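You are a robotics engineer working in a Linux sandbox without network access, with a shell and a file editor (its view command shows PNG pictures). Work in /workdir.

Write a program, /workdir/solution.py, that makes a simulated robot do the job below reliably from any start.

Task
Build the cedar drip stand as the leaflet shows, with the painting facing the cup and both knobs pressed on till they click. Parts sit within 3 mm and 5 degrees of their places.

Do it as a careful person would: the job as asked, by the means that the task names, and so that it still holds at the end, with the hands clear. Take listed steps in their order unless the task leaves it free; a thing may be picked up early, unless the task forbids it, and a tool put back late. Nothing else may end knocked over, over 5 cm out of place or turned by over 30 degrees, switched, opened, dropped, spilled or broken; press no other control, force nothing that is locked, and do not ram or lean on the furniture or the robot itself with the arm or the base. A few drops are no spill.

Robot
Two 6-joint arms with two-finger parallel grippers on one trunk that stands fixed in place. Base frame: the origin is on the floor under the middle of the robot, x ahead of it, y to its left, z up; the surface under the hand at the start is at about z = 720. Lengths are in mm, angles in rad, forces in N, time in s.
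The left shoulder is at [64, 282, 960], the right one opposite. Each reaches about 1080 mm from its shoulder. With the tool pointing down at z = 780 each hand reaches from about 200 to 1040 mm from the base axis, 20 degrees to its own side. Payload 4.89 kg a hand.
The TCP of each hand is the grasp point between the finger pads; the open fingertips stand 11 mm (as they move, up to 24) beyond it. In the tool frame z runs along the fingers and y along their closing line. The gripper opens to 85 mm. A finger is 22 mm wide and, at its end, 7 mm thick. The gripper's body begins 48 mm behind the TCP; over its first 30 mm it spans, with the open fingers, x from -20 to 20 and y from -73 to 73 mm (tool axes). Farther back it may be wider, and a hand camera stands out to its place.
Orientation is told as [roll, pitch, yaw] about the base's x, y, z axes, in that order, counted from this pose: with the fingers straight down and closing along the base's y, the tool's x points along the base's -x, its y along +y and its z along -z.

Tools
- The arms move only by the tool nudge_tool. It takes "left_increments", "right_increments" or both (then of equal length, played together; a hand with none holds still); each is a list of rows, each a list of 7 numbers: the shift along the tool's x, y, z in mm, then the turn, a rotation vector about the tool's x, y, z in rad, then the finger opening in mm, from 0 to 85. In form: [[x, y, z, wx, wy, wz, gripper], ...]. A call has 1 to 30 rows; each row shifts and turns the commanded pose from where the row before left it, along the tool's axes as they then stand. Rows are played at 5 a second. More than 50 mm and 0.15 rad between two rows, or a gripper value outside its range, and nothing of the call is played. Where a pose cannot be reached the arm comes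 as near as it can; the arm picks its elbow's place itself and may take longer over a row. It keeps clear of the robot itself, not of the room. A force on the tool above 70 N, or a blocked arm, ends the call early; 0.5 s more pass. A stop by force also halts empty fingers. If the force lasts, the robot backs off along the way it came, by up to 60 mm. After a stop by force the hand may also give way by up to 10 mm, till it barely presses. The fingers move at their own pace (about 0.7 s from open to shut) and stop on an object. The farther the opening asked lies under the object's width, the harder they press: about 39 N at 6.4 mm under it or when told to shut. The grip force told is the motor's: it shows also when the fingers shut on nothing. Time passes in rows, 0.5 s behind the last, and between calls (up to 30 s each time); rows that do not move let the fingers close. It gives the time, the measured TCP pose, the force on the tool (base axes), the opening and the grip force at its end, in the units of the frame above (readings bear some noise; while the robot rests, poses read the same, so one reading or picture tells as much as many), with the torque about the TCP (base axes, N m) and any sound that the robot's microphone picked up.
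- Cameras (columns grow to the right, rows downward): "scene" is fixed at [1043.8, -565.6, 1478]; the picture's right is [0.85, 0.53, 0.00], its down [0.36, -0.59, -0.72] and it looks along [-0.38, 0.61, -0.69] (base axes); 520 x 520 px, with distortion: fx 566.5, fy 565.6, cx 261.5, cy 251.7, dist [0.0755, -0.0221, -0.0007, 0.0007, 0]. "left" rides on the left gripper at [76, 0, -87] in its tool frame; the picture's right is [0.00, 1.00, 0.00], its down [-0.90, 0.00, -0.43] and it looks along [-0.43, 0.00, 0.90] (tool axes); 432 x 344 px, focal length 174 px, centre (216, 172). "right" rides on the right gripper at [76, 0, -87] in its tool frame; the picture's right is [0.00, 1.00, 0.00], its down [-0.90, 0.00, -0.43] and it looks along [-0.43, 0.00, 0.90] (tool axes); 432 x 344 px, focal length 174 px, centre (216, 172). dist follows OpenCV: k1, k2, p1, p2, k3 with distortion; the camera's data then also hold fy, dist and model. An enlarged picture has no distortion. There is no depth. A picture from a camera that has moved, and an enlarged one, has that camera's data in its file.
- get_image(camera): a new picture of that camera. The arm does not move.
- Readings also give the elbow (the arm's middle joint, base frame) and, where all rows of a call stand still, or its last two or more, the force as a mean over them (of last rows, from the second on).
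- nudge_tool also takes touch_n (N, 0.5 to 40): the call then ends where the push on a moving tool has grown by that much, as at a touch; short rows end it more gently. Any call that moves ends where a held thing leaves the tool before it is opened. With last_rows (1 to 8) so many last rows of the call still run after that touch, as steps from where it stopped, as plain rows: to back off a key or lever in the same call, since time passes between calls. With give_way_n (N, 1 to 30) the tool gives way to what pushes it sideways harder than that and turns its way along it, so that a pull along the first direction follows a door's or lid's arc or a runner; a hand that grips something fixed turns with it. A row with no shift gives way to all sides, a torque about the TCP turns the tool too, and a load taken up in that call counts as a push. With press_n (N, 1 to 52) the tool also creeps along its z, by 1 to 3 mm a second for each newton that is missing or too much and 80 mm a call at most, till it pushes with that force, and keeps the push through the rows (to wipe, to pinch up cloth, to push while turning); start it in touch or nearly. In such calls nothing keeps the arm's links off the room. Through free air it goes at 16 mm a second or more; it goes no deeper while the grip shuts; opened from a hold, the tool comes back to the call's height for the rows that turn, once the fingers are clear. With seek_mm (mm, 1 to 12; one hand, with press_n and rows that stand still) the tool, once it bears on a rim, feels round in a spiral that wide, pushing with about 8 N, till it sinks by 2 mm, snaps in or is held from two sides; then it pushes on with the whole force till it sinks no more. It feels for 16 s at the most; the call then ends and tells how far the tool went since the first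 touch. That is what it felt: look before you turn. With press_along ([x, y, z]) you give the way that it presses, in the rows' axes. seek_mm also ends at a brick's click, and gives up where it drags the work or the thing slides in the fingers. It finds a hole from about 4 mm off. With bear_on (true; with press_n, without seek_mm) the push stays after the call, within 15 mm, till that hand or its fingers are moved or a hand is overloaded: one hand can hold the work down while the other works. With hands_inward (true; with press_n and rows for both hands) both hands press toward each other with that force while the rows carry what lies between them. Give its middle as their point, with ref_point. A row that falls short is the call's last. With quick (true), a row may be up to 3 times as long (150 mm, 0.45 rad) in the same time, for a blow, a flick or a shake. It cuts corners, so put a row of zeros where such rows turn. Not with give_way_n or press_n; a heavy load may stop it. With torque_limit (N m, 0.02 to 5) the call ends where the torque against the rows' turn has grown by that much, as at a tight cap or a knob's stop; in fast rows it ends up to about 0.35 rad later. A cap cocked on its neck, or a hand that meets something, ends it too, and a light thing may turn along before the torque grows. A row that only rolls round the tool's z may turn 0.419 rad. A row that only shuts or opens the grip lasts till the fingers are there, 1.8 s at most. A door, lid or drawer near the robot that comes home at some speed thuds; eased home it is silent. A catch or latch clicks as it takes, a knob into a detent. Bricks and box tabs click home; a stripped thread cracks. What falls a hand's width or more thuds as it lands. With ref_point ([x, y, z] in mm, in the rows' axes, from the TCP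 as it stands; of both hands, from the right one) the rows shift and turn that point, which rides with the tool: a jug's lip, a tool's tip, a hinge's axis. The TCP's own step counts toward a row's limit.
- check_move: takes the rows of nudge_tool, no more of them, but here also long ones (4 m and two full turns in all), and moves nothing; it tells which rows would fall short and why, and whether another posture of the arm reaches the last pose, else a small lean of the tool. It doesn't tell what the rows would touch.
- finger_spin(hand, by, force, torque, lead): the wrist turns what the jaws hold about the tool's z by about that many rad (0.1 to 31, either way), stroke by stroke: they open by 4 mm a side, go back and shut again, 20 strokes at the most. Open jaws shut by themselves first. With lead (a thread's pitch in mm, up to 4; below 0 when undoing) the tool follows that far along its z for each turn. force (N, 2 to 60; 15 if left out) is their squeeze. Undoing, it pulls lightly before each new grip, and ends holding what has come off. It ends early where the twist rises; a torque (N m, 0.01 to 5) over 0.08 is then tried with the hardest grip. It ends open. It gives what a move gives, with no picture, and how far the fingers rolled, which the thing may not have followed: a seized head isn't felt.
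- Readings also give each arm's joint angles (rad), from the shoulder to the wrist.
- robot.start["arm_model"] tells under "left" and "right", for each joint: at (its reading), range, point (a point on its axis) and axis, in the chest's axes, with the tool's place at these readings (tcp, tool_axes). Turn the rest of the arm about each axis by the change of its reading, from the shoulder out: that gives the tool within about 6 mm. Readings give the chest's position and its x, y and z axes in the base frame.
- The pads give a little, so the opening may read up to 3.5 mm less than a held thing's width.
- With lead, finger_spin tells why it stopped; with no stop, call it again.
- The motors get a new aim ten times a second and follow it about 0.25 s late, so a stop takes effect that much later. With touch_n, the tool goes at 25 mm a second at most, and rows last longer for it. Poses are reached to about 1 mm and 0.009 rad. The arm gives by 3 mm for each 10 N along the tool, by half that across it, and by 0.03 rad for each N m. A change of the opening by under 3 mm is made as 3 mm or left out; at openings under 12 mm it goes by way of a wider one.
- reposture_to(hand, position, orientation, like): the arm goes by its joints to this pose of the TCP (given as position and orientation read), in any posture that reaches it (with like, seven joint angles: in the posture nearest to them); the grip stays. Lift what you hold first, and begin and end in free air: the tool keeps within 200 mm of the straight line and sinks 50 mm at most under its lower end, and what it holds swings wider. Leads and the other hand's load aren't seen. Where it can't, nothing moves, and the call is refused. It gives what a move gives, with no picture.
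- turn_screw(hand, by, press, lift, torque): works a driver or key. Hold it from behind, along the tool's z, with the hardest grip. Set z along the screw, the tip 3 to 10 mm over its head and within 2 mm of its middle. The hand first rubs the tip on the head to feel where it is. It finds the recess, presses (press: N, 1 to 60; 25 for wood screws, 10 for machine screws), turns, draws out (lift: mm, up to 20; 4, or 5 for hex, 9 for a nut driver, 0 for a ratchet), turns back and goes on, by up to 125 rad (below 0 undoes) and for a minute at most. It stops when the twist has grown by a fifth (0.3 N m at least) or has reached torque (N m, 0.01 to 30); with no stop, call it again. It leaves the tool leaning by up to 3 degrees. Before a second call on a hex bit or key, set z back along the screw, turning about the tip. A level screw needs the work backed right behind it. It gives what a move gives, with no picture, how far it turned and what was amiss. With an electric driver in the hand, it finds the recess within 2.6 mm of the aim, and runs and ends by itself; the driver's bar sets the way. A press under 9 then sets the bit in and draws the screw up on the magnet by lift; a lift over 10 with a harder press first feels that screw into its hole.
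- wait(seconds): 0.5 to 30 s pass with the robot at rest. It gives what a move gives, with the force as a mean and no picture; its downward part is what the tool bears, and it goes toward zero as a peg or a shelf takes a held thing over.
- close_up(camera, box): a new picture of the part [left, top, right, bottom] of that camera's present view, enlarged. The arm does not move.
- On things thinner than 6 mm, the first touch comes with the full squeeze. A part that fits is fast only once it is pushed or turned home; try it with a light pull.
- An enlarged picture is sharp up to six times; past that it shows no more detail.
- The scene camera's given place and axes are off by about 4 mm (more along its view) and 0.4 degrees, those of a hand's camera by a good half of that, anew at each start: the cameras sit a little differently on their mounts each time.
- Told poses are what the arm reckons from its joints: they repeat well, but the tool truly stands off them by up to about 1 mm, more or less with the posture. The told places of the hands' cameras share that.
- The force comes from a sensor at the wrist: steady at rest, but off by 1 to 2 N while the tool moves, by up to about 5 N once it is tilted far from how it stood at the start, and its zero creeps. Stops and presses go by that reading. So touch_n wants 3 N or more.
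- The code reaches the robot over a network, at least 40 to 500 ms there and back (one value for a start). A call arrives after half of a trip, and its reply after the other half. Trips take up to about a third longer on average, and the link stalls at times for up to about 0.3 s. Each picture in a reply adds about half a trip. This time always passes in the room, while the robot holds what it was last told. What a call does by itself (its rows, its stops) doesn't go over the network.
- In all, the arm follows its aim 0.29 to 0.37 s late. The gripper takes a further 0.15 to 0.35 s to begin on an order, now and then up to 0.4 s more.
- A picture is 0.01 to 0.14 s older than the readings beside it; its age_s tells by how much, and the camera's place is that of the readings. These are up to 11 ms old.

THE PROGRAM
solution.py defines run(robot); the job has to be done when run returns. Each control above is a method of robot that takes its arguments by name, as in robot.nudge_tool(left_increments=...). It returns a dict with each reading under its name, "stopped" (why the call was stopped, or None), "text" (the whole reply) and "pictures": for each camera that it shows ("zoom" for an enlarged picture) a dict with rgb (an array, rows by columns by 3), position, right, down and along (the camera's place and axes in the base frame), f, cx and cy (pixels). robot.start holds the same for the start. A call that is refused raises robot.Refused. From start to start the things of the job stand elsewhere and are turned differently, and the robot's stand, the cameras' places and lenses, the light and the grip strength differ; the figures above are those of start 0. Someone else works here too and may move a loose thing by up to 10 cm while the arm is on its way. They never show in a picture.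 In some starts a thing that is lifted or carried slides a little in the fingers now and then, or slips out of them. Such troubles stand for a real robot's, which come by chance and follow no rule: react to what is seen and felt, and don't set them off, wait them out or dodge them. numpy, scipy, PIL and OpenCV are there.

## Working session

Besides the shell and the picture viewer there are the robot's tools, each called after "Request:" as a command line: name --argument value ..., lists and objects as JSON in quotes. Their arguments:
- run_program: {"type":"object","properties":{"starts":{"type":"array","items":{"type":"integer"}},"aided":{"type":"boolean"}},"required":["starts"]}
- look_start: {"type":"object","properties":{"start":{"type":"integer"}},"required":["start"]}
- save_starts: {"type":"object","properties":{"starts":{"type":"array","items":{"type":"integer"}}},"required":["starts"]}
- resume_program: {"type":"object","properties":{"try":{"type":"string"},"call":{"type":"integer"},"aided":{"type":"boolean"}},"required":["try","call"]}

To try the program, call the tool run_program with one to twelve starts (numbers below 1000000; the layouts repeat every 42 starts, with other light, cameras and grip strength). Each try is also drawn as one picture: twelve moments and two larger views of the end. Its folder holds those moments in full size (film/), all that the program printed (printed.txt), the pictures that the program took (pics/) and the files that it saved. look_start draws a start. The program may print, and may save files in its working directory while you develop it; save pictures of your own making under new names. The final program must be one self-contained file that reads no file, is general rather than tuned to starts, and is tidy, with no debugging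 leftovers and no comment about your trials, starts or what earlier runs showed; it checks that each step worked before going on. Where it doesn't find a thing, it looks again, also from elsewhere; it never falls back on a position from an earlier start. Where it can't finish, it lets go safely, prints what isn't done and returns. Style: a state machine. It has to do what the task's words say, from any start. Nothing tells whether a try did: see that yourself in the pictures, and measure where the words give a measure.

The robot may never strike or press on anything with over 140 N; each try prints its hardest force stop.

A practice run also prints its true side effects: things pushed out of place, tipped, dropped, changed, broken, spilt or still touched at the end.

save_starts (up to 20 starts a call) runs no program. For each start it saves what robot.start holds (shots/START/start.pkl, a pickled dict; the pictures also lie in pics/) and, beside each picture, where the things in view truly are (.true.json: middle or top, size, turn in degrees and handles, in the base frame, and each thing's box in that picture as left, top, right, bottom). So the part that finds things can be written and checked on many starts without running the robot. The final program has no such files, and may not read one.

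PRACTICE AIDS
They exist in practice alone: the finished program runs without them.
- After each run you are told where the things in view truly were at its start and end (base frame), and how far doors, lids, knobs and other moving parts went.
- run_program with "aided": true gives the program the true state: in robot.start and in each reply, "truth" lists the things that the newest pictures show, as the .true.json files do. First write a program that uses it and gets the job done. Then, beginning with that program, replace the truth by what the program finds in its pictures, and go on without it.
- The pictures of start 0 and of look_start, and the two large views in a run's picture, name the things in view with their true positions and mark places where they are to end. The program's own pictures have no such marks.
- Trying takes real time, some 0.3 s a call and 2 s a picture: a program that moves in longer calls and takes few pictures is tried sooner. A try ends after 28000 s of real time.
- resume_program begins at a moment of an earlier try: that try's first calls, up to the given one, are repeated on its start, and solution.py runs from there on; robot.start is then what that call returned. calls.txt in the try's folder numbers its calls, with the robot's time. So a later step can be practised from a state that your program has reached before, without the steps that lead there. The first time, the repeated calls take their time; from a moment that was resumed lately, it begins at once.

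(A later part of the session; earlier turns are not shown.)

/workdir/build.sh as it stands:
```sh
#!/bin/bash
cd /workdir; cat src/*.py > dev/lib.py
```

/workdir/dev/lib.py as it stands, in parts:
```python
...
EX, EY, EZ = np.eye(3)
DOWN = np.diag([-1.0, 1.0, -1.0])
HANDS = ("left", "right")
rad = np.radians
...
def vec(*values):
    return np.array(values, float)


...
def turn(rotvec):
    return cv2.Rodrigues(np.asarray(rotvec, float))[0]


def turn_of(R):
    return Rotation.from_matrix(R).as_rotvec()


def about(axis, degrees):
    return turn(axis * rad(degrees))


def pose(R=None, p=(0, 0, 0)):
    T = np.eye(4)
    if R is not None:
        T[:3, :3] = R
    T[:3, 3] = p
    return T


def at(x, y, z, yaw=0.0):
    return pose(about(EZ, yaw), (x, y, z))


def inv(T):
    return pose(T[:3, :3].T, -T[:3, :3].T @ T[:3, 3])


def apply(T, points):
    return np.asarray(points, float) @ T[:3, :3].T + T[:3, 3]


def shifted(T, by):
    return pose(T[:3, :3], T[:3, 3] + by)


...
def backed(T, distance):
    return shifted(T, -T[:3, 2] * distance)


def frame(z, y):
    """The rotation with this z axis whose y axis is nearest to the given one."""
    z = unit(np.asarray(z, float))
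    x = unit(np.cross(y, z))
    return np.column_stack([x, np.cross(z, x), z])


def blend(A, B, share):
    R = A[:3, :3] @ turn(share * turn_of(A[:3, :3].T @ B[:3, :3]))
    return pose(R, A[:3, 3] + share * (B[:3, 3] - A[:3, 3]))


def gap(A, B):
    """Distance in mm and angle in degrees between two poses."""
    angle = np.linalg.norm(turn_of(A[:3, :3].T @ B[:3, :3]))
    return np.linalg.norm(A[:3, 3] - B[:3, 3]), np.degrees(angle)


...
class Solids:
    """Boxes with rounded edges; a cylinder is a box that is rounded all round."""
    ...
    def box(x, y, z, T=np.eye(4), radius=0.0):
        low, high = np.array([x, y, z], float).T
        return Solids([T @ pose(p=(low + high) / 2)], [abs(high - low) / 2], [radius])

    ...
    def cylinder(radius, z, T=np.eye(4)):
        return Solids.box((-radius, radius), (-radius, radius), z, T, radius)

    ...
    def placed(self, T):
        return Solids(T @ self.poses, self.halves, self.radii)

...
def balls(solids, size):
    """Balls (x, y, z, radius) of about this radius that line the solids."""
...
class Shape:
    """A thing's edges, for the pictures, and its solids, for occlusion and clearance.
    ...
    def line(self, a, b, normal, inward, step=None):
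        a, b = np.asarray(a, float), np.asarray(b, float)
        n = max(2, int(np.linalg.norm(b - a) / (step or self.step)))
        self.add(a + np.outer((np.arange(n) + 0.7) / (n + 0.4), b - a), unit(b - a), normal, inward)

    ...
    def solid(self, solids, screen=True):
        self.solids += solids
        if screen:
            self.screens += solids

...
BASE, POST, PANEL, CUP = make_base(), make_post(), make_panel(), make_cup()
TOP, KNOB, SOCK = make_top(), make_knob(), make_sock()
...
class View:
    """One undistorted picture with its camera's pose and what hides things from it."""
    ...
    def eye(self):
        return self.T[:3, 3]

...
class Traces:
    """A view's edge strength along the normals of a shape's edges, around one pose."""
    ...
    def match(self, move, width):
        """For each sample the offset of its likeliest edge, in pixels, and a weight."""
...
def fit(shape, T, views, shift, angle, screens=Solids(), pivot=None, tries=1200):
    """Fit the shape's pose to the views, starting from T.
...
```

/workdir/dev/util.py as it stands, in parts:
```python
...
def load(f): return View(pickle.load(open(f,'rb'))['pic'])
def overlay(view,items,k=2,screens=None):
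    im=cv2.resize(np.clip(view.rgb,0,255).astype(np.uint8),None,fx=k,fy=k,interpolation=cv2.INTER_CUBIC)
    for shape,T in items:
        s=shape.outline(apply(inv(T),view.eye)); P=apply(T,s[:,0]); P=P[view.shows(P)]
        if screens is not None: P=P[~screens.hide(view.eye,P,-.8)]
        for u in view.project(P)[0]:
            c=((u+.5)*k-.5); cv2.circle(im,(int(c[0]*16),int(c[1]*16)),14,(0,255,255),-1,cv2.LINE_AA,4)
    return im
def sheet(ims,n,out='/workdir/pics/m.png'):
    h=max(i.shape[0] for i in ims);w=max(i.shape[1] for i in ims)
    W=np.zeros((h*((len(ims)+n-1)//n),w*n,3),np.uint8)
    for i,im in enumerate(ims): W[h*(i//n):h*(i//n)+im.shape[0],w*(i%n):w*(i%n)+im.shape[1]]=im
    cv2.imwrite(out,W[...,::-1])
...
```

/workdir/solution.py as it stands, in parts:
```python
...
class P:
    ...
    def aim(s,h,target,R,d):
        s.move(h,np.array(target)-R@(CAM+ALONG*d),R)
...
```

View /workdir/pics/m.png

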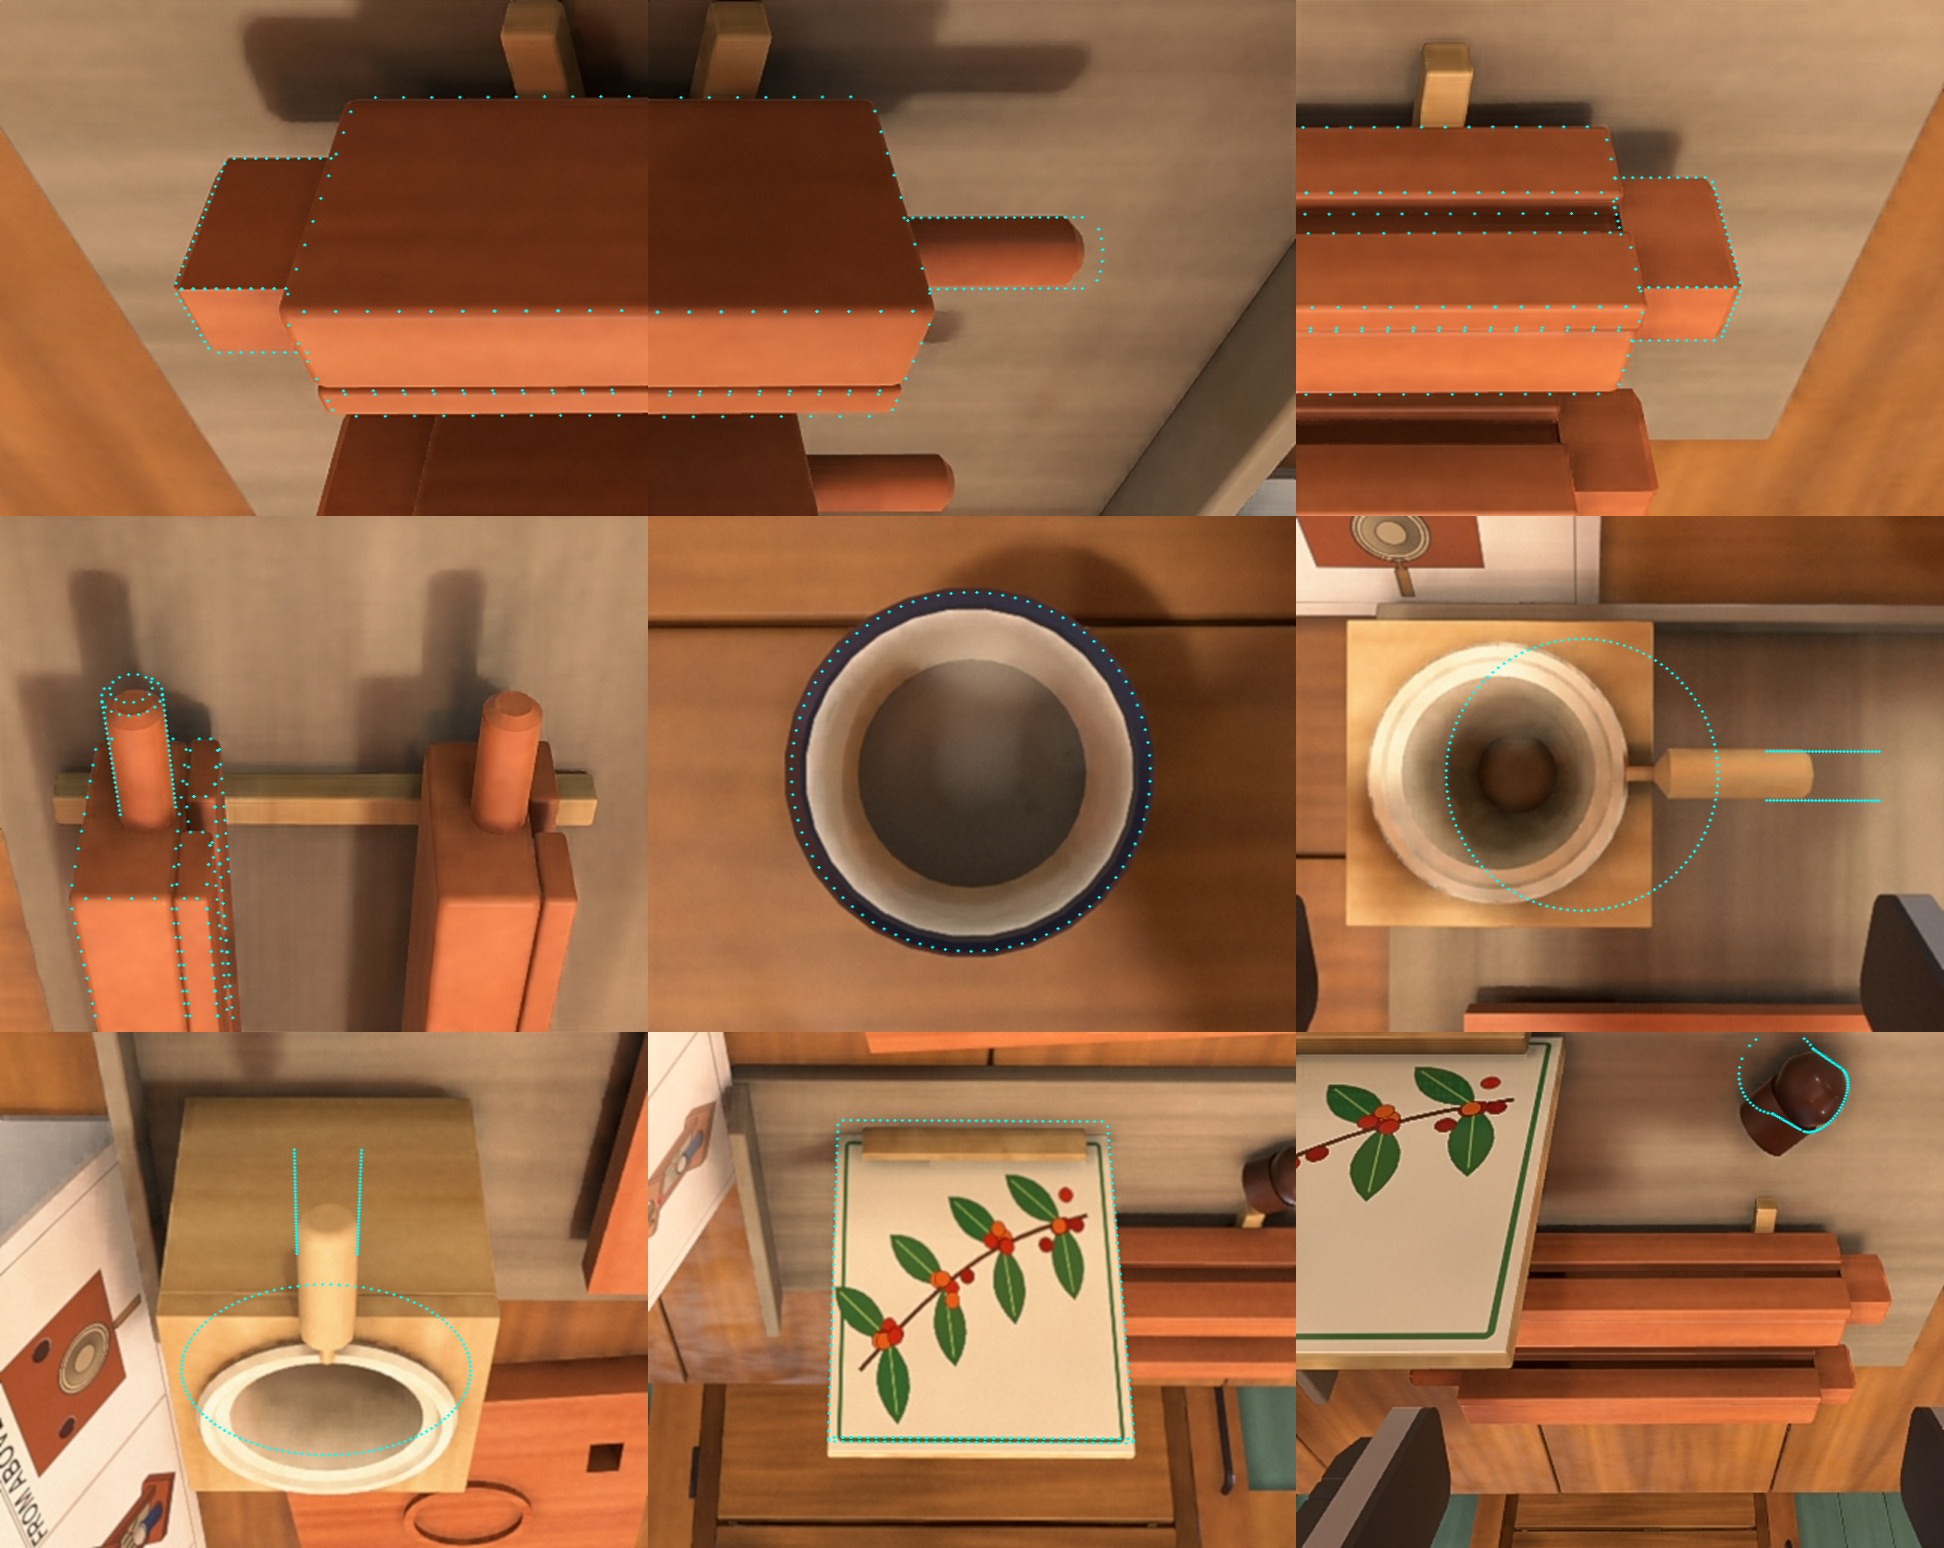

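```bash
cd /workdir; cat > src/40_arm.py <<'E'


# ---------------------------------------------------------------- the arms

UPPER_ARM, FOREARM, WRIST_SIDE, WRIST_LINK, TOOL_LENGTH = 425.0, 392.0, 134.0, 100.0, 242.0
FULL_OPEN, PAD_WIDTH = 85.0, 22.0


def fingertip(opening):
    """How far the fingertips stand beyond the TCP."""
    return np.interp(opening, (0, 25, 40, 62, 72, 85), (24.4, 24.4, 22.9, 19.0, 16.0, 11.4))


def finger_solids(opening):
    tip, y = fingertip(opening), opening / 2
    pads, links = Solids(), Solids()
    for s in (1, -1):
        pads += Solids.box((-11, 11), (s * y, s * (y + 7)), (tip - 38, tip))
        pads += Solids.box((-8, 8), (s * (y + 7), s * (y + 13)), (tip - 38, tip - 6))
        links += Solids.box((-15, 15), (s * (y + 3), s * (y + 24)), (tip - 56, tip - 38))
        links += Solids.box((-19, 19), (s * min(y + 3, 15), s * (58 + 0.36 * y)), (-86, tip - 52))
    return pads, links


def hand_solids(mount):
    """The hand's rigid parts: palm, body, the camera on its stalk and the box opposite."""
    return (Solids.box((-20, 20), (-40, 40), (-110, -48)) + Solids.cylinder(42, (-200, -104))
            + Solids.box((-55, -27), (-15, 15), (-123, -85))
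            + Solids.box((-14, 14), (-14, 14), (-28, 0), mount)
            + Solids.box((36, 72), (-8, 8), (-128, -100)))


class Kinematics:
    """One arm, elbow up and wrist down. Joints: swing, shoulder, elbow, pitch, lean, roll."""

    def __init__(self, foot):
        self.foot = np.asarray(foot, float)
        self.side = -np.sign(self.foot[1])

    def joints(self, T, slack=6.0):
        """The joints for a tool pose, or None where it is out of reach by `slack`."""
        z = T[:3, 2]
        wrist = T[:3, 3] - TOOL_LENGTH * z - self.foot
        spread = np.hypot(wrist[0], wrist[1])
        if spread < 2 * WRIST_SIDE:
            return None
        swing = np.arctan2(wrist[1], wrist[0]) - np.arcsin(self.side * WRIST_SIDE / spread)
        ahead, across = vec(np.cos(swing), np.sin(swing), 0), vec(-np.sin(swing), np.cos(swing), 0)
        lean, pitch = np.arcsin(np.clip(z @ across, -1, 1)), np.arctan2(z @ ahead, -z[2])
        link = np.cos(pitch) * ahead + np.sin(pitch) * EZ
        roll = np.arctan2(T[:3, 1] @ link, -T[:3, 0] @ link)
        r, h = wrist @ ahead - WRIST_LINK * np.cos(pitch), wrist[2] - WRIST_LINK * np.sin(pitch)
        span = np.hypot(r, h)
        if span > UPPER_ARM + FOREARM - slack or span < 200 or abs(lean) > 1.3:
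            return None
        if abs(roll) > 3.05 - 0.01 * slack or not -1.3 < pitch < 1.5:
            return None
        elbow = np.arccos(np.clip((span ** 2 - UPPER_ARM ** 2 - FOREARM ** 2) / (2 * UPPER_ARM * FOREARM), -1, 1))
        shoulder = np.arctan2(h, r) + np.arctan2(FOREARM * np.sin(elbow), UPPER_ARM + FOREARM * np.cos(elbow))
        return vec(swing, shoulder, elbow, pitch, lean, roll)

    def spare(self, q):
        """How much farther the arm could stretch."""
        return UPPER_ARM + FOREARM - abs(UPPER_ARM + FOREARM * np.exp(1j * q[2]))

    def chain(self, q):
        """The tool's pose and the arm's links as (start, end, radius)."""
        swing, shoulder, elbow, pitch, lean, roll = q
        ahead, across = vec(np.cos(swing), np.sin(swing), 0), vec(-np.sin(swing), np.cos(swing), 0)
        inward = self.side * across

        def slope(angle):
            return np.cos(angle) * ahead + np.sin(angle) * EZ

        bend = self.foot + UPPER_ARM * slope(shoulder)
        end = bend + FOREARM * slope(shoulder - elbow)
        knuckle, link = end + WRIST_SIDE * inward, slope(pitch)
        wrist = knuckle + WRIST_LINK * link
        z = np.cos(lean) * slope(pitch - np.pi / 2) + np.sin(lean) * across
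        x = -np.cos(roll) * link - np.sin(roll) * np.cross(z, link)
        tool = pose(np.column_stack([x, np.cross(z, x), z]), wrist + TOOL_LENGTH * z)
        links = [(self.foot + 138 * inward, bend + 138 * inward, 62), (bend, end, 50),
                 (end - 20 * inward, knuckle, 48), (knuckle - 25 * link, wrist, 46),
                 (wrist - 25 * z, wrist + 50 * z, 46)]
        return tool, links

    def link_balls(self, q):
        return np.array([[*(a + (b - a) * t), r] for a, b, r in self.chain(q)[1]
                         for t in np.linspace(0, 1, int(np.linalg.norm(b - a) / 40) + 2)])

    def link_solids(self, q):
        solids = Solids()
        for a, b, r in self.chain(q)[1]:
            along = pose(frame(b - a, vec(0.3, 0.5, 0.8)), a)
            solids += Solids.cylinder(r, (-0.7 * r, np.linalg.norm(b - a) + 0.7 * r), along)
        return solids


def make_pads():
    """The open finger pads in the tool's frame, by which a hand's camera is set right."""
    s = Shape("black", 1.0)
    tip, y = fingertip(FULL_OPEN), FULL_OPEN / 2
    for k in (1, -1):
        s.line((11, k * y, tip - 34), (11, k * y, tip - 6), EX, k * EY)
        s.line((11, k * (y + 7), tip - 26), (11, k * (y + 7), tip - 6), EX, -k * EY)
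        s.line((-11, k * y, tip - 34), (-11, k * y, tip - 6), -k * EY, EX)
        s.line((-6, k * y, tip), (6, k * y, tip), -k * EY, -EZ, 0.5)
    s.solid(Solids.box((-11, 11), (-y, y), (-20, tip)), screen=False)
    return s


PADS = make_pads()


class Arm:
    """One arm with its hand and camera: what it was told, what it reads and what it holds."""

    def __init__(self, robot, name, readings):
        self.robot, self.name, self.readings = robot, name, readings
        foot = vec(*readings["chest position"]) + readings["arm_model"][name]["point"][0]
        self.kinematics = Kinematics(foot)
        self.aim, self.grip = self.T, FULL_OPEN
        picture = robot.start["pictures"][name]
        self.mount = inv(self.T) @ View(picture).T
        self.focal, self.centre = picture["f"], vec(picture["cx"], picture["cy"])
        self.size = vec(*picture["rgb"].shape[1::-1])
        self.body = hand_solids(self.mount)
        self.body_balls = balls(self.body, 14)
        self.finger_balls = {}
        self.part, self.hold = None, None

    def reading(self, key):
        return self.readings[f"{self.name}_{key}"]

    @property
    def T(self):
        R = Rotation.from_euler("xyz", self.reading("orientation")).as_matrix() @ DOWN
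        return pose(R, self.reading("position"))

    @property
    def opening(self):
        return self.reading("opening")

    @property
    def force(self):
        return vec(*self.readings.get(f"{self.name}_mean force", self.reading("ft_force")))

    def note(self, reply):
        for hand in HANDS:
            self.readings.pop(f"{hand}_mean force", None)
        self.readings.update(reply)
        return reply

    def rest(self, seconds=0.5):
        return self.note(self.robot.wait(seconds=seconds))

    def balls_at(self, opening):
        """Balls that line the pads, and the rest of the hand, in the tool's frame."""
        key = round(opening)
        if key not in self.finger_balls:
            pads, links = finger_solids(key)
            self.finger_balls[key] = balls(pads, 2.5), np.vstack([balls(links, 7), self.body_balls])
        return self.finger_balls[key]

    def solids(self, own_view=False):
        """The arm as it stands; for its own camera, only what lies before the lens."""
        pads, links = finger_solids(self.opening)
        if own_view:
            return (pads + links + Solids.box((-20, 20), (-40, 40), (-110, -48))).placed(self.T)
        hand = (pads + links + self.body).placed(self.T)
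        q = self.kinematics.joints(self.T, 0.0)
        return hand if q is None else hand + self.kinematics.link_solids(q)

    def play(self, poses, grip=None, step=45.0, angle=0.13, **options):
        """Move through the poses in straight lines; returns the last reply."""
        self.grip = self.grip if grip is None else float(np.clip(grip, 0, FULL_OPEN))
        track = [self.aim]
        for goal in poses:
            start = track[-1]
            distance, degrees = gap(start, goal)
            n = int(np.ceil(max(distance / step, rad(degrees) / angle, 1e-9)))
            track += [blend(start, goal, (i + 1) / n) for i in range(n)]
        for first in range(0, len(track) - 1, 30):
            piece = track[first:first + 31]
            steps = [inv(a) @ b for a, b in zip(piece, piece[1:])]
            rows = [[*map(float, s[:3, 3]), *map(float, turn_of(s[:3, :3])), self.grip] for s in steps]
            reply = self.note(self.robot.nudge_tool(**{f"{self.name}_increments": rows}, **options))
            self.aim = piece[-1]
            if reply["stopped"]:
                between = [blend(a, b, t) for a, b in zip(piece, piece[1:]) for t in np.linspace(0, 1, 11)]
                self.aim = min(between, key=lambda T: np.dot(gap(T, self.T), (1, 2)))
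                break
        distance, degrees = gap(self.aim, self.T)
        if {"press_n", "give_way_n"} & set(options) or distance > 12 or degrees > 4:
            self.aim = self.T
        return reply

    def set_fingers(self, opening):
        return self.play([self.aim], opening)

    def window(self, points, border):
        """The box of the camera's picture that holds the points."""
        local = apply(inv(self.T @ self.mount), points)
        pixels = self.centre + self.focal * local[:, :2] / np.maximum(local[:, 2:], 20)
        return enclosing_box(pixels, self.size, border * self.focal / max(np.median(local[:, 2]), 50))

    def picture(self, points=None, border=8.0):
        """A picture of the whole view, or one enlarged around the points."""
        if points is None:
            view = View(self.robot.get_image(camera=self.name)["pictures"][self.name])
        else:
            view = View(self.robot.close_up(camera=self.name, box=self.window(points, border))["pictures"]["zoom"])
        view.T, view.screens = self.T @ self.mount, self.solids(own_view=True)
        return view


def enclosing_box(pixels, size, border):
    """A box of the picture's proportions around the pixels, for six times at the most."""
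    low, high = np.clip(pixels.min(0) - border, 0, size), np.clip(pixels.max(0) + border, 0, size)
    half = size / 2 * np.clip(((high - low) / size).max(), 1 / 6, 1)
    middle = np.clip((low + high) / 2, half, size - half)
    return [round(float(x), 1) for x in (*(middle - half), *(middle + half))]
E
./build.sh
cat > dev/probe2.py <<'E'

import pickle
def jmove(arm,T):
    k=arm.kinematics; a,b=k.joints(arm.aim,0),k.joints(T)
    if b is None: return False
    n=int(abs(b-a).max()/.1)+2
    arm.play([k.chain(a+(b-a)*t)[0] for t in np.linspace(0,1,n)[1:]]); arm.rest(); return True
def lookpose(arm,target,d,az,tilt,roll):
    z=about(EZ,az)@about(EY,-tilt)@-EZ
    R=frame(z,about(EZ,roll)@EX)
    return pose(R,np.array(target)-z*d)@inv(arm.mount)
def run(robot):
    rd=dict(robot.start); arms={h:Arm(robot,h,rd) for h in HANDS}
    T={}
    for t in robot.start['truth']: T.setdefault(t['name'],[]).append(t)
    data=[]
    def rec(arm,tag,pts,border=8):
        r=robot.close_up(camera=arm.name,box=arm.window(np.array(pts,float),border))
        data.append(dict(tag=tag,hand=arm.name,pic=r['pictures']['zoom'],T=arm.T,mount=arm.mount,opening=arm.opening))
        return r
    def ball(c,r): return np.array(c)+r*np.vstack([np.eye(3),-np.eye(3)])
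    c=lambda n,i=0: np.array(T[n][i]['centre'])
    for h in HANDS:
        a=arms[h]; print(h,a.kinematics.joints(a.T),a.reading('joint angles'),gap(a.kinematics.chain(a.kinematics.joints(a.T))[0],a.T))
        jmove(a,pose(DOWN,(600,450*(1 if h=='left' else -1),1050)))
    for h in HANDS:
        a=arms[h]; b=c('cedar stand base'); first=True
        for d,az,tilt,roll in [(300,0,0,0),(330,0,25,0),(300,0,0,90),(300,0,0,-90),(320,90,30,90),(320,-90,30,-90),(260,0,10,40),(260,0,10,-40),(380,0,0,0),(300,0,0,140),(300,0,0,-140)]:
            P=lookpose(a,b,d,az,tilt,roll)
            if P[2,3]<900 or not jmove(a,P): continue
            r=rec(a,'base',b+np.array([[x,y,8] for x in(-85,85) for y in(-70,70)])@about(EZ,T['cedar stand base'][0]['yaw']).T)
            if first:
                print(list(r)); first=False
                for k in (1,-1): rec(a,'pad',apply(a.T,[(x,k*y,z) for x in(-11,11) for y in(42,50) for z in(-26,12)]),4)
        for name,i,rr in ([('little blue cup',0,38),('new coffee sock',0,70)] if h=='left' else [('dark knob',0,20),('grooved post',0,105),('painted panel',0,75)]):
            if name not in T: continue
            for d,az,tilt,roll in [(250,0,0,0),(290,0,35,0),(290,90,40,90),(290,-90,40,-90)]:
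                P=lookpose(a,c(name,i),d,az,tilt,roll)
                if P[2,3]<880: P=backed(P,(880-P[2,3])/-P[2,2])
                if jmove(a,P): rec(a,name,ball(c(name,i),rr),2)
        jmove(a,pose(DOWN,(600,450*(1 if h=='left' else -1),1050)))
    pickle.dump(dict(data=data,truth=T),open('data.pkl','wb'))
    a=arms['right']; rng=np.random.default_rng(0); G=pose(about(EZ,30)@DOWN,(720,-150,950)); jmove(a,G)
    for i in range(40):
        d=rng.normal(size=3)*(4 if i<12 else .7)
        a.play([shifted(G,d)]); e=inv(a.aim)@a.T
        print('db',d.round(2),(a.T[:3,3]-a.aim[:3,3]).round(2),(turn_of(e[:3,:3])*1000).round(1),a.reading('joint angles'))
E
cat dev/lib.py dev/probe2.py > solution.py
```

```text
(no output)
```

Request:
run_program --starts '[0,10]' --aided true

```text
start 0: the program ran to its end; ended at 335 s after 178 calls; force stops 0; side effects: none; picture: runs/006_start0/film.png
truly, at the start (base frame, mm): cedar stand base middle [661.0, 38.0, 732.0], turned 7.0 degrees; grooved post middle [695.0, -292.0, 756.0], turned 90.0 degrees; grooved post middle [695.0, -229.0, 756.0], turned 90.0 degrees; painted panel middle [625.0, -140.0, 788.0], turned 180.0 degrees; little blue cup middle [500.0, 476.0, 749.0], turned 136.0 degrees; cedar top board middle [755.0, 280.0, 747.0], turned 90.0 degrees; new coffee sock middle [595.0, 241.0, 786.0], turned 180.0 degrees; dark knob middle [755.0, -152.0, 740.0], turned -129.0 degrees; dark knob middle [826.0, -40.0, 732.0], turned 36.0 degrees; drip stand leaflet middle [434.0, 35.0, 853.0], turned 90.0 degrees; sock board middle [685.0, 280.0, 769.0], turned 90.0 degrees; post board middle [685.0, -210.0, 735.0], turned 90.0 degrees; white collecting cup middle [385.0, -445.0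, 745.0], turned 90.0 degrees
truly, at the end (base frame, mm): cedar stand base middle [661.0, 38.0, 732.0], turned 7.0 degrees; grooved post middle [695.0, -292.0, 756.0], turned 90.0 degrees; grooved post middle [695.0, -229.0, 756.0], turned 90.0 degrees; painted panel middle [625.0, -140.0, 788.0], turned 180.0 degrees; little blue cup middle [500.0, 476.0, 749.0], turned 136.0 degrees; cedar top board middle [755.0, 280.0, 747.0], turned 90.0 degrees; new coffee sock middle [595.0, 241.0, 786.0], turned 180.0 degrees; dark knob middle [755.0, -152.0, 740.0], turned -129.0 degrees; dark knob middle [826.0, -40.0, 732.0], turned 36.0 degrees; post board middle [685.0, -210.0, 735.0], turned 90.0 degrees; drip stand leaflet middle [434.0, 35.0, 853.0], turned 90.0 degrees; sock board middle [685.0, 280.0, 769.0], turned 90.0 degrees; corn mill crank middle [890.0, 729.0, 905.0], turned to -0.0 degrees (shut 0.0, open 360.0)
truly, parts that move: corn mill crank turns from 0 (shut) to 360 (open) degrees: -0 at the start, -0 to -0 on the way, -0 at the end
571, -0.319]
db [-0.85 -0.    0.46] [ 1.05  0.3  -1.66] [ 0.  -2.   3.6] [0.199, 0.571, 0.0, 1.33, 1.902, 1.571, -0.319]
db [-0.9   0.28  0.3 ] [ 1.2   0.02 -1.4 ] [ 0.  -2.   3.6] [0.199, 0.571, 0.0, 1.33, 1.902, 1.571, -0.319]
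db [ 0.49 -0.83 -0.46] [ 0.21  0.33 -1.64] [ 0.  -2.   3.6] [0.199, 0.571, 0.0, 1.332, 1.904, 1.571, -0.321]
db [-0.31 -0.82  1.22] [ 1.21  0.22 -1.32] [ 2.  -2.   3.6] [0.199, 0.571, 0.0, 1.328, 1.901, 1.571, -0.321]
db [-0.35  0.23 -0.18] [ 0.75 -0.03 -1.72] [ 0.  -2.   3.6] [0.199, 0.571, 0.0, 1.332, 1.904, 1.571, -0.321]
db [1.11 0.92 0.44] [ 1.09  0.18 -1.24] [ 2.  -2.   3.6] [0.201, 0.574, 0.0, 1.323, 1.899, 1.571, -0.319]
db [-1.54  0.04  0.48] [ 0.14  0.36 -1.78] [ 0.  -2.   3.6] [0.201, 0.567, 0.0, 1.335, 1.904, 1.571, -0.319]
db [ 0.7  -0.43  1.28] [ 0.8   0.43 -2.08] [ 0.  -2.   3.6] [0.199, 0.572, 0.0, 1.326, 1.901, 1.571, -0.321]
db [-0.92 -0.46  0.65] [ 1.12  0.66 -0.95] [ 2.  -2.   3.6] [0.199, 0.569, 0.0, 1.33, 1.902, 1.571, -0.321]
db [0.03 1.4  0.13] [ 0.37 -0.   -1.73] [ 2.  -2.   3.6] [0.201, 0.572, 0.0, 1.328, 1.902, 1.571, -0.319]
db [-0.44 -0.26 -0.76] [ 0.44  0.46 -1.84] [ 0.  -2.   3.6] [0.199, 0.571, 0.0, 1.333, 1.906, 1.571, -0.321]
db [-0.89  0.44  0.41] [ 1.09 -0.24 -1.81] [ 0.  -2.   3.6] [0.199, 0.571, 0.0, 1.332, 1.904, 1.571, -0.321]
db [ 0.91 -0.53  1.18] [ 0.59  0.23 -1.48] [ 0.  -2.   3.6] [0.199, 0.572, 0.0, 1.325, 1.899, 1.571, -0.321]
db [-0.2  1.1 -0.3] [ 0.8  0.2 -1.1] [ 2.  -2.   3.6] [0.201, 0.572, 0.0, 1.328, 1.902, 1.571, -0.318]
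db [-0.51  0.17  0.72] [ 0.81  0.33 -1.22] [ 0.  -2.   3.6] [0.199, 0.569, 0.0, 1.33, 1.901, 1.571, -0.321]
db [ 0.11 -0.41 -0.94] [ 0.59 -0.29 -1.56] [ 0.  -2.   3.6] [0.199, 0.572, 0.0, 1.332, 1.906, 1.571, -0.321]
db [-0.98  0.35  0.69] [ 1.18  0.55 -1.49] [ 2.  -2.   3.6] [0.201, 0.571, 0.0, 1.33, 1.902, 1.571, -0.319]
db [-0.12 -0.75  0.61] [ 1.22  0.25 -1.31] [ 0.  -2.   3.6] [0.199, 0.571, 0.0, 1.328, 1.901, 1.571, -0.321]
db [-0.9  -0.5   0.43] [ 0.4   0.2  -2.33] [ 0.  -2.   3.6] [0.199, 0.569, 0.0, 1.335, 1.906, 1.571, -0.321]
db [-1.58  0.27 -0.41] [ 0.58  0.33 -1.09] [ 2.  -2.   3.6] [0.201, 0.569, 0.0, 1.335, 1.906, 1.571, -0.319]
db [ 0.08 -0.05  0.14] [ 0.82  0.55 -1.24] [ 0.  -2.   3.6] [0.199, 0.571, 0.0, 1.328, 1.902, 1.571, -0.319]
db [ 0.49 -0.53  0.99] [ 0.81  0.13 -1.39] [ 0.  -2.   3.6] [0.199, 0.571, 0.0, 1.326, 1.901, 1.571, -0.321]
db [0.51 0.59 0.82] [ 1.19  0.41 -0.92] [ 2.  -2.   3.6] [0.201, 0.572, 0.0, 1.323, 1.899, 1.571, -0.319]

start 10: the program ran to its end; ended at 336 s after 172 calls; force stops 0; side effects: none; picture: runs/006_start10/film.png
truly, at the start (base frame, mm): cedar stand base middle [691.0, -24.0, 732.0], turned 11.0 degrees; grooved post middle [695.0, -342.0, 756.0], turned 90.0 degrees; grooved post middle [695.0, -279.0, 756.0], turned 90.0 degrees; painted panel middle [625.0, -190.0, 788.0], turned 180.0 degrees; little blue cup middle [568.0, 326.0, 757.0], turned -102.0 degrees; cedar top board middle [755.0, 230.0, 747.0], turned 90.0 degrees; new coffee sock middle [595.0, 191.0, 786.0], turned 180.0 degrees; dark knob middle [759.0, -225.0, 740.0], turned -16.0 degrees; dark knob middle [912.0, -179.0, 732.0], turned -14.0 degrees; drip stand leaflet middle [434.0, -15.0, 853.0], turned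 90.0 degrees; post board middle [685.0, -260.0, 735.0], turned 90.0 degrees; sock board middle [685.0, 230.0, 769.0], turned 90.0 degrees
truly, at the end (base frame, mm): cedar stand base middle [691.0, -24.0, 732.0], turned 11.0 degrees; grooved post middle [695.0, -342.0, 756.0], turned 90.0 degrees; grooved post middle [695.0, -279.0, 756.0], turned 90.0 degrees; painted panel middle [625.0, -190.0, 788.0], turned 180.0 degrees; little blue cup middle [568.0, 326.0, 757.0], turned -102.0 degrees; cedar top board middle [755.0, 230.0, 747.0], turned 90.0 degrees; new coffee sock middle [595.0, 191.0, 786.0], turned 180.0 degrees; dark knob middle [759.0, -225.0, 740.0], turned -16.0 degrees; dark knob middle [912.0, -179.0, 732.0], turned -14.0 degrees; post board middle [685.0, -260.0, 735.0], turned 90.0 degrees; drip stand leaflet middle [434.0, -15.0, 853.0], turned 90.0 degrees; sock board middle [685.0, 230.0, 769.0], turned 90.0 degrees; corn mill crank middle [890.0, 679.0, 905.0], turned to -0.0 degrees (shut 0.0, open 360.0)
truly, parts that move: corn mill crank turns from 0 (shut) to 360 (open) degrees: -0 at the start, -0 to -0 on the way, -0 at the end
7, 1.569, -0.325]
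db [-0.85 -0.    0.46] [ 0.75 -0.8   0.14] [-2.   4.  -0.4] [0.197, 0.571, 0.0, 1.325, 1.89, 1.569, -0.326]
db [-0.9   0.28  0.3 ] [ 0.8  -1.08  0.4 ] [-2.   4.  -0.4] [0.197, 0.571, 0.0, 1.325, 1.89, 1.569, -0.326]
db [ 0.49 -0.83 -0.46] [-0.19 -0.77  0.06] [-2.   4.  -0.4] [0.197, 0.571, 0.0, 1.325, 1.892, 1.569, -0.328]
db [-0.31 -0.82  1.22] [ 0.51 -0.78 -0.32] [-2.   4.  -0.4] [0.197, 0.571, 0.0, 1.323, 1.888, 1.569, -0.328]
db [-0.35  0.23 -0.18] [ 0.25 -0.83  0.08] [-2.   4.  -0.4] [0.197, 0.571, 0.0, 1.325, 1.892, 1.569, -0.326]
db [1.11 0.92 0.44] [ 0.49 -0.72  0.06] [-2.   4.  -0.4] [0.199, 0.574, 0.0, 1.316, 1.887, 1.569, -0.325]
db [-1.54  0.04  0.48] [-0.06 -0.24 -0.18] [-2.   4.  -0.4] [0.199, 0.567, 0.0, 1.33, 1.894, 1.569, -0.325]
db [ 0.7  -0.43  1.28] [ 0.6  -0.67  0.42] [-2.   4.  -0.4] [0.197, 0.572, 0.0, 1.319, 1.887, 1.569, -0.326]
db [-0.92 -0.46  0.65] [ 0.12 -0.44 -0.05] [-2.   4.  -0.4] [0.197, 0.569, 0.0, 1.328, 1.892, 1.569, -0.326]
db [0.03 1.4  0.13] [ 0.37 -0.5  -0.33] [-2.   4.  -0.4] [0.201, 0.574, 0.0, 1.321, 1.89, 1.569, -0.325]
db [-0.44 -0.26 -0.76] [ 0.64 -0.14  0.26] [-2.   4.  -0.4] [0.199, 0.571, 0.0, 1.325, 1.892, 1.569, -0.326]
db [-0.89  0.44  0.41] [ 0.99 -0.74  0.09] [-2.   4.  -0.4] [0.199, 0.571, 0.0, 1.323, 1.89, 1.569, -0.326]
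db [ 0.91 -0.53  1.18] [ 0.39  0.03 -0.58] [-2.   4.  -0.4] [0.197, 0.572, 0.0, 1.319, 1.888, 1.569, -0.326]
db [-0.2  1.1 -0.3] [ 0.6 -0.2 -0.2] [-2.   4.  -0.4] [0.201, 0.574, 0.0, 1.321, 1.89, 1.569, -0.325]
db [-0.51  0.17  0.72] [ 0.51 -0.47  0.08] [-2.   4.  -0.4] [0.199, 0.571, 0.0, 1.323, 1.89, 1.569, -0.326]
db [ 0.11 -0.41 -0.94] [ 0.19 -0.89 -0.36] [-2.   4.  -0.4] [0.197, 0.572, 0.0, 1.325, 1.894, 1.569, -0.326]
db [-0.98  0.35  0.69] [ 0.78 -0.05 -0.59] [-2.   4.  -0.4] [0.199, 0.571, 0.0, 1.325, 1.89, 1.569, -0.325]
db [-0.12 -0.75  0.61] [ 0.52 -0.35 -0.31] [-2.   4.  -0.4] [0.197, 0.571, 0.0, 1.323, 1.89, 1.569, -0.326]
db [-0.9  -0.5   0.43] [ 0.2  -0.4  -0.03] [-2.   4.  -0.4] [0.197, 0.569, 0.0, 1.326, 1.892, 1.569, -0.326]
db [-1.58  0.27 -0.41] [ 0.68 -0.47 -0.49] [-2.   4.  -0.4] [0.199, 0.571, 0.0, 1.328, 1.894, 1.569, -0.325]
db [ 0.08 -0.05  0.14] [ 0.32 -0.25  0.06] [-2.   4.  -0.4] [0.199, 0.572, 0.0, 1.323, 1.89, 1.569, -0.326]
db [ 0.49 -0.53  0.99] [ 0.31 -0.67  0.21] [-2.   4.  -0.4] [0.197, 0.571, 0.0, 1.321, 1.888, 1.569, -0.326]
db [0.51 0.59 0.82] [ 0.59 -0.09 -0.22] [-2.   4.  -0.4] [0.199, 0.574, 0.0, 1.318, 1.887, 1.569, -0.325]
```

```bash
cd /workdir; head -5 runs/006_start0/printed.txt | cut -c1-400; cat > dev/calib.py <<'E'
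from util import *
from scipy.optimize import least_squares
import sys
def se3(x): return pose(turn(x[3:]/1000),x[:3])
a=np.arctan2(.43,.903)
NOM=pose(np.array([[0,1,0],[-np.cos(a),0,-np.sin(a)],[-np.sin(a),0,np.cos(a)]]).T,(76,0,-87))
res={}
ims=[]
for run in ('006_start0','006_start10'):
    D=pickle.load(open(f'../runs/{run}/data.pkl','rb')); t=D['truth']['cedar stand base'][0]
    B=at(*t['centre'][:2],740,t['yaw'])
    for h in HANDS:
        obs=[]
        for d in D['data']:
            if d['hand']==h and d['tag']=='base':
                v=View(d['pic']); pads,links=finger_solids(85); v.screens=(pads+links).placed(d['T'])
                f=fit(BASE,B,[v],7,1.5); f=fit(BASE,f.T,[v],3,1,tries=0)
                if f.share>.6: obs.append((v.told,d['T']@NOM,inv(v.T)@f.T))
        for k,name in ((0,'cam'),(1,'tcp')):
            def r(x):
                o=[]
                for ob in obs:
                    E=inv(B@se3(x[6:]))@ob[k]@se3(x[:6])@ob[2]
                    o+=[*E[:3,3],*(turn_of(E[:3,:3])*200)]
                return np.array(o)
            s=least_squares(r,np.zeros(12)); e=s.fun.reshape(-1,6)
            print(run,h,name,len(obs),'mount',s.x[:6],'base',(B@se3(s.x[6:]))[:3,3],'rms',e.std(0))
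            res[run,h,name]=se3(s.x[:6])
        vs=[]
        for d in D['data']:
            if d['hand']==h and d['tag']=='pad':
                v=View(d['pic']); v.T=NOM@res[run,h,'cam']; vs.append(v)
        f=fit(PADS,np.eye(4),vs,2,.1); print('   pads',f.T[:3,3],f.share)
        for v in vs:
            ims.append(overlay(v,[(PADS,np.eye(4))],k=1))
pickle.dump(res,open('calib.pkl','wb'))
sheet(ims,4)
E
cd dev; python3 calib.py
```

```text
left [0.02441132 1.28370088 1.56894331 0.         0.         0.02441132] [-0.024, 0.286, 0.0, 1.569, 1.857, 1.571, -0.024] (np.float64(1.1368683772161603e-13), np.float64(1.7557443178032713e-15))
right [3.15506892e-01 1.35442704e+00 1.72248737e+00 2.52697698e-03
 1.27058469e-03 3.19506497e-01] [0.314, 0.216, 0.0, 1.723, 1.941, 1.569, 0.318] (np.float64(1.1368683772161603e-13), np.float64(5.820320132709885e-15))
['stopped', 'text', '2.85 times; it has an f, cx and cy of its own', 'truth', 'pictures']
['stopped', 'text', '2.85 times; it has an f, cx and cy of its own', 'truth', 'pictures']
006_start0 left cam 9 mount [-0.09  1.11 -1.22  3.31 -2.09  2.19] base [660.2   37.35 740.65] rms [0.16 0.16 0.15 0.27 0.4  0.06]
006_start0 left tcp 9 mount [-0.02  1.49 -1.24  2.91 -2.23  2.23] base [661.18  37.14 740.78] rms [0.21 0.11 0.19 0.28 0.52 0.15]
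   pads [ 0.24 -0.14 -1.  ] 0.6644572922689901
006_start0 right cam 8 mount [-0.54 -2.16 -3.19  1.95  0.88 -0.09] base [662.93  38.46 739.36] rms [0.09 0.08 0.27 0.31 0.4  0.12]
006_start0 right tcp 8 mount [-0.57 -1.91 -3.2   1.31  0.56 -0.19] base [662.34  37.83 739.95] rms [0.21 0.08 0.21 0.36 0.46 0.17]
   pads [ 0.2   0.   -0.28] 0.6796728815508896
006_start10 left cam 7 mount [ 0.48 -0.72  5.2  -2.07  3.44  0.4 ] base [691.47 -25.1  740.41] rms [0.09 0.1  0.08 0.27 0.31 0.05]
006_start10 left tcp 7 mount [ 0.3  -0.52  5.67 -2.2   3.61 -0.84] base [691.3  -23.51 739.96] rms [0.13 0.12 0.2  0.31 0.29 0.16]
   pads [0.32 0.17 0.39] 0.9000036643615359
006_start10 right cam 8 mount [-1.22  0.03 -4.09 -3.59  1.01  4.5 ] base [691.66 -23.3  739.87] rms [0.13 0.18 0.12 0.37 0.3  0.05]
006_start10 right tcp 8 mount [-1.35  0.23 -3.5  -3.58  1.15  3.67] base [691.27 -23.61 739.9 ] rms [0.24 0.1  0.13 0.46 0.27 0.11]
   pads [ 0.35  0.09 -0.54] 0.9463973572766281
```

View /workdir/pics/m.png

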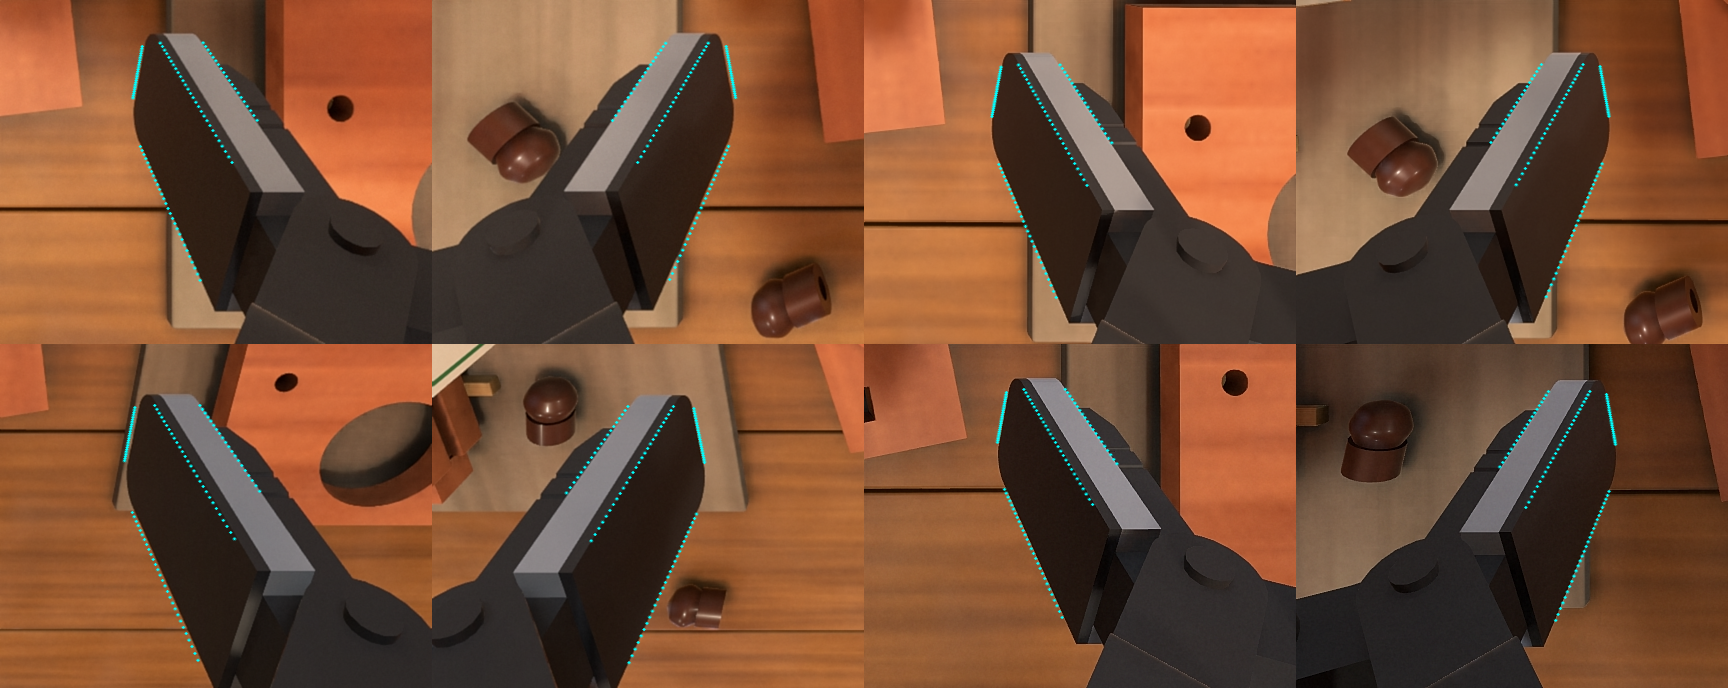

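```bash
cd /workdir; cat > dev/dims2.py <<'E'
from util import *
from scipy.optimize import minimize
import lib
a=np.arctan2(.43,.903)
NOM=pose(np.array([[0,1,0],[-np.cos(a),0,-np.sin(a)],[-np.sin(a),0,np.cos(a)]]).T,(76,0,-87))
cal=pickle.load(open('calib.pkl','rb'))
def views(run,tag,tool=False):
    D=pickle.load(open(f'../runs/{run}/data.pkl','rb')); out=[]
    for d in D['data']:
        if d['tag']==tag:
            v=View(d['pic']); v.T=(np.eye(4) if tool else d['T'])@NOM@cal[run,d['hand'],'tcp']
            if not tool: pads,links=finger_solids(85); v.screens=(pads+links).placed(d['T'])
            out.append(v)
    return out
if __name__=='__main__':
    s=Shape('any',1.0); y=42.5
    for k in (1,-1):
        s.line((11,k*(y+1.2),-23),(11,k*(y+1.2),5),EX,k*EY)
        s.line((11,k*(y+7),-23),(11,k*(y+7),5),EX,-k*EY)
        s.line((-11,k*y,-23),(-11,k*y,5),-k*EY,EX)
        s.line((-6,k*y,11.4),(6,k*y,11.4),-k*EY,-EZ,.5)
        s.line((11,k*(y+1.8),-26),(11,k*(y+6.4),-26),EX,EZ,.4)
        s.line((9.8,k*(y+1.8),10),(9.8,k*(y+6.4),10),EX,-EZ,.4)
    vs=views('006_start0','pad',1)+views('006_start10','pad',1)
    out={}
    for v in vs:
        t=Traces(s,np.eye(4),v,1.5,np.zeros(3),Solids()); o,w=t.match(np.zeros(6),.7)
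        # offset in mm along the inward direction
        rate=(t.slopes[:,:3]*t.samples[:,3]).sum(1)
        g={}
        for sm,oo,r in zip(t.samples,o,rate):
            key=tuple(np.round(np.where(abs(sm[1])>.5,999,sm[0]*[1,np.sign(sm[0][1]),1]),1)); g.setdefault(key,[]).append(oo/r)
        for k,x in g.items(): out.setdefault(k,[]).append(np.median(x))
    for k,x in out.items(): print([float(i) for i in k],np.array(x),np.mean(x).round(2))
    ims=[]
    for run,dy in (('006_start0',0),):
        for tag,shape,T in (('grooved post',POST,pose(frame(-EX,-EZ),(778.5,-292+dy,756))),('little blue cup',CUP,at(500,476,720)),('new coffee sock',SOCK,at(595,217,818,180)),('dark knob',KNOB,pose(frame(about(EZ,-129+180)@EX*-1+.07*EZ,EZ),vec(755,-152,740))@at(0,0,-16))):
            for v in views(run,tag): ims.append(overlay(v,[(shape,T)],k=1.15))
    sheet(ims,4)
E
cd dev; python3 dims2.py
```

```text
[11.0, 43.7, 999.0] [0.22 0.38 0.3  0.38 0.39 0.17 0.33 0.33] 0.31
[11.0, 49.5, 999.0] [0.45 0.28 0.4  0.33 0.3  0.52 0.41 0.42] 0.39
[-11.0, 42.5, 999.0] [ 0.09  0.42  0.14  0.25  0.4  -0.03  0.12  0.05] 0.18
[999.0, 42.5, 11.4] [ 1.33  1.64  0.4   0.63 -0.64  0.55  0.19  0.08] 0.52
[11.0, 999.0, -26.0] [-1.43 -1.33 -0.46 -0.54 -0.57 -0.61 -0.19 -0.2 ] -0.66
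[9.8, 999.0, 10.0] [1.52 1.36 0.56 0.66 0.76 0.94 0.29 0.31] 0.8
```

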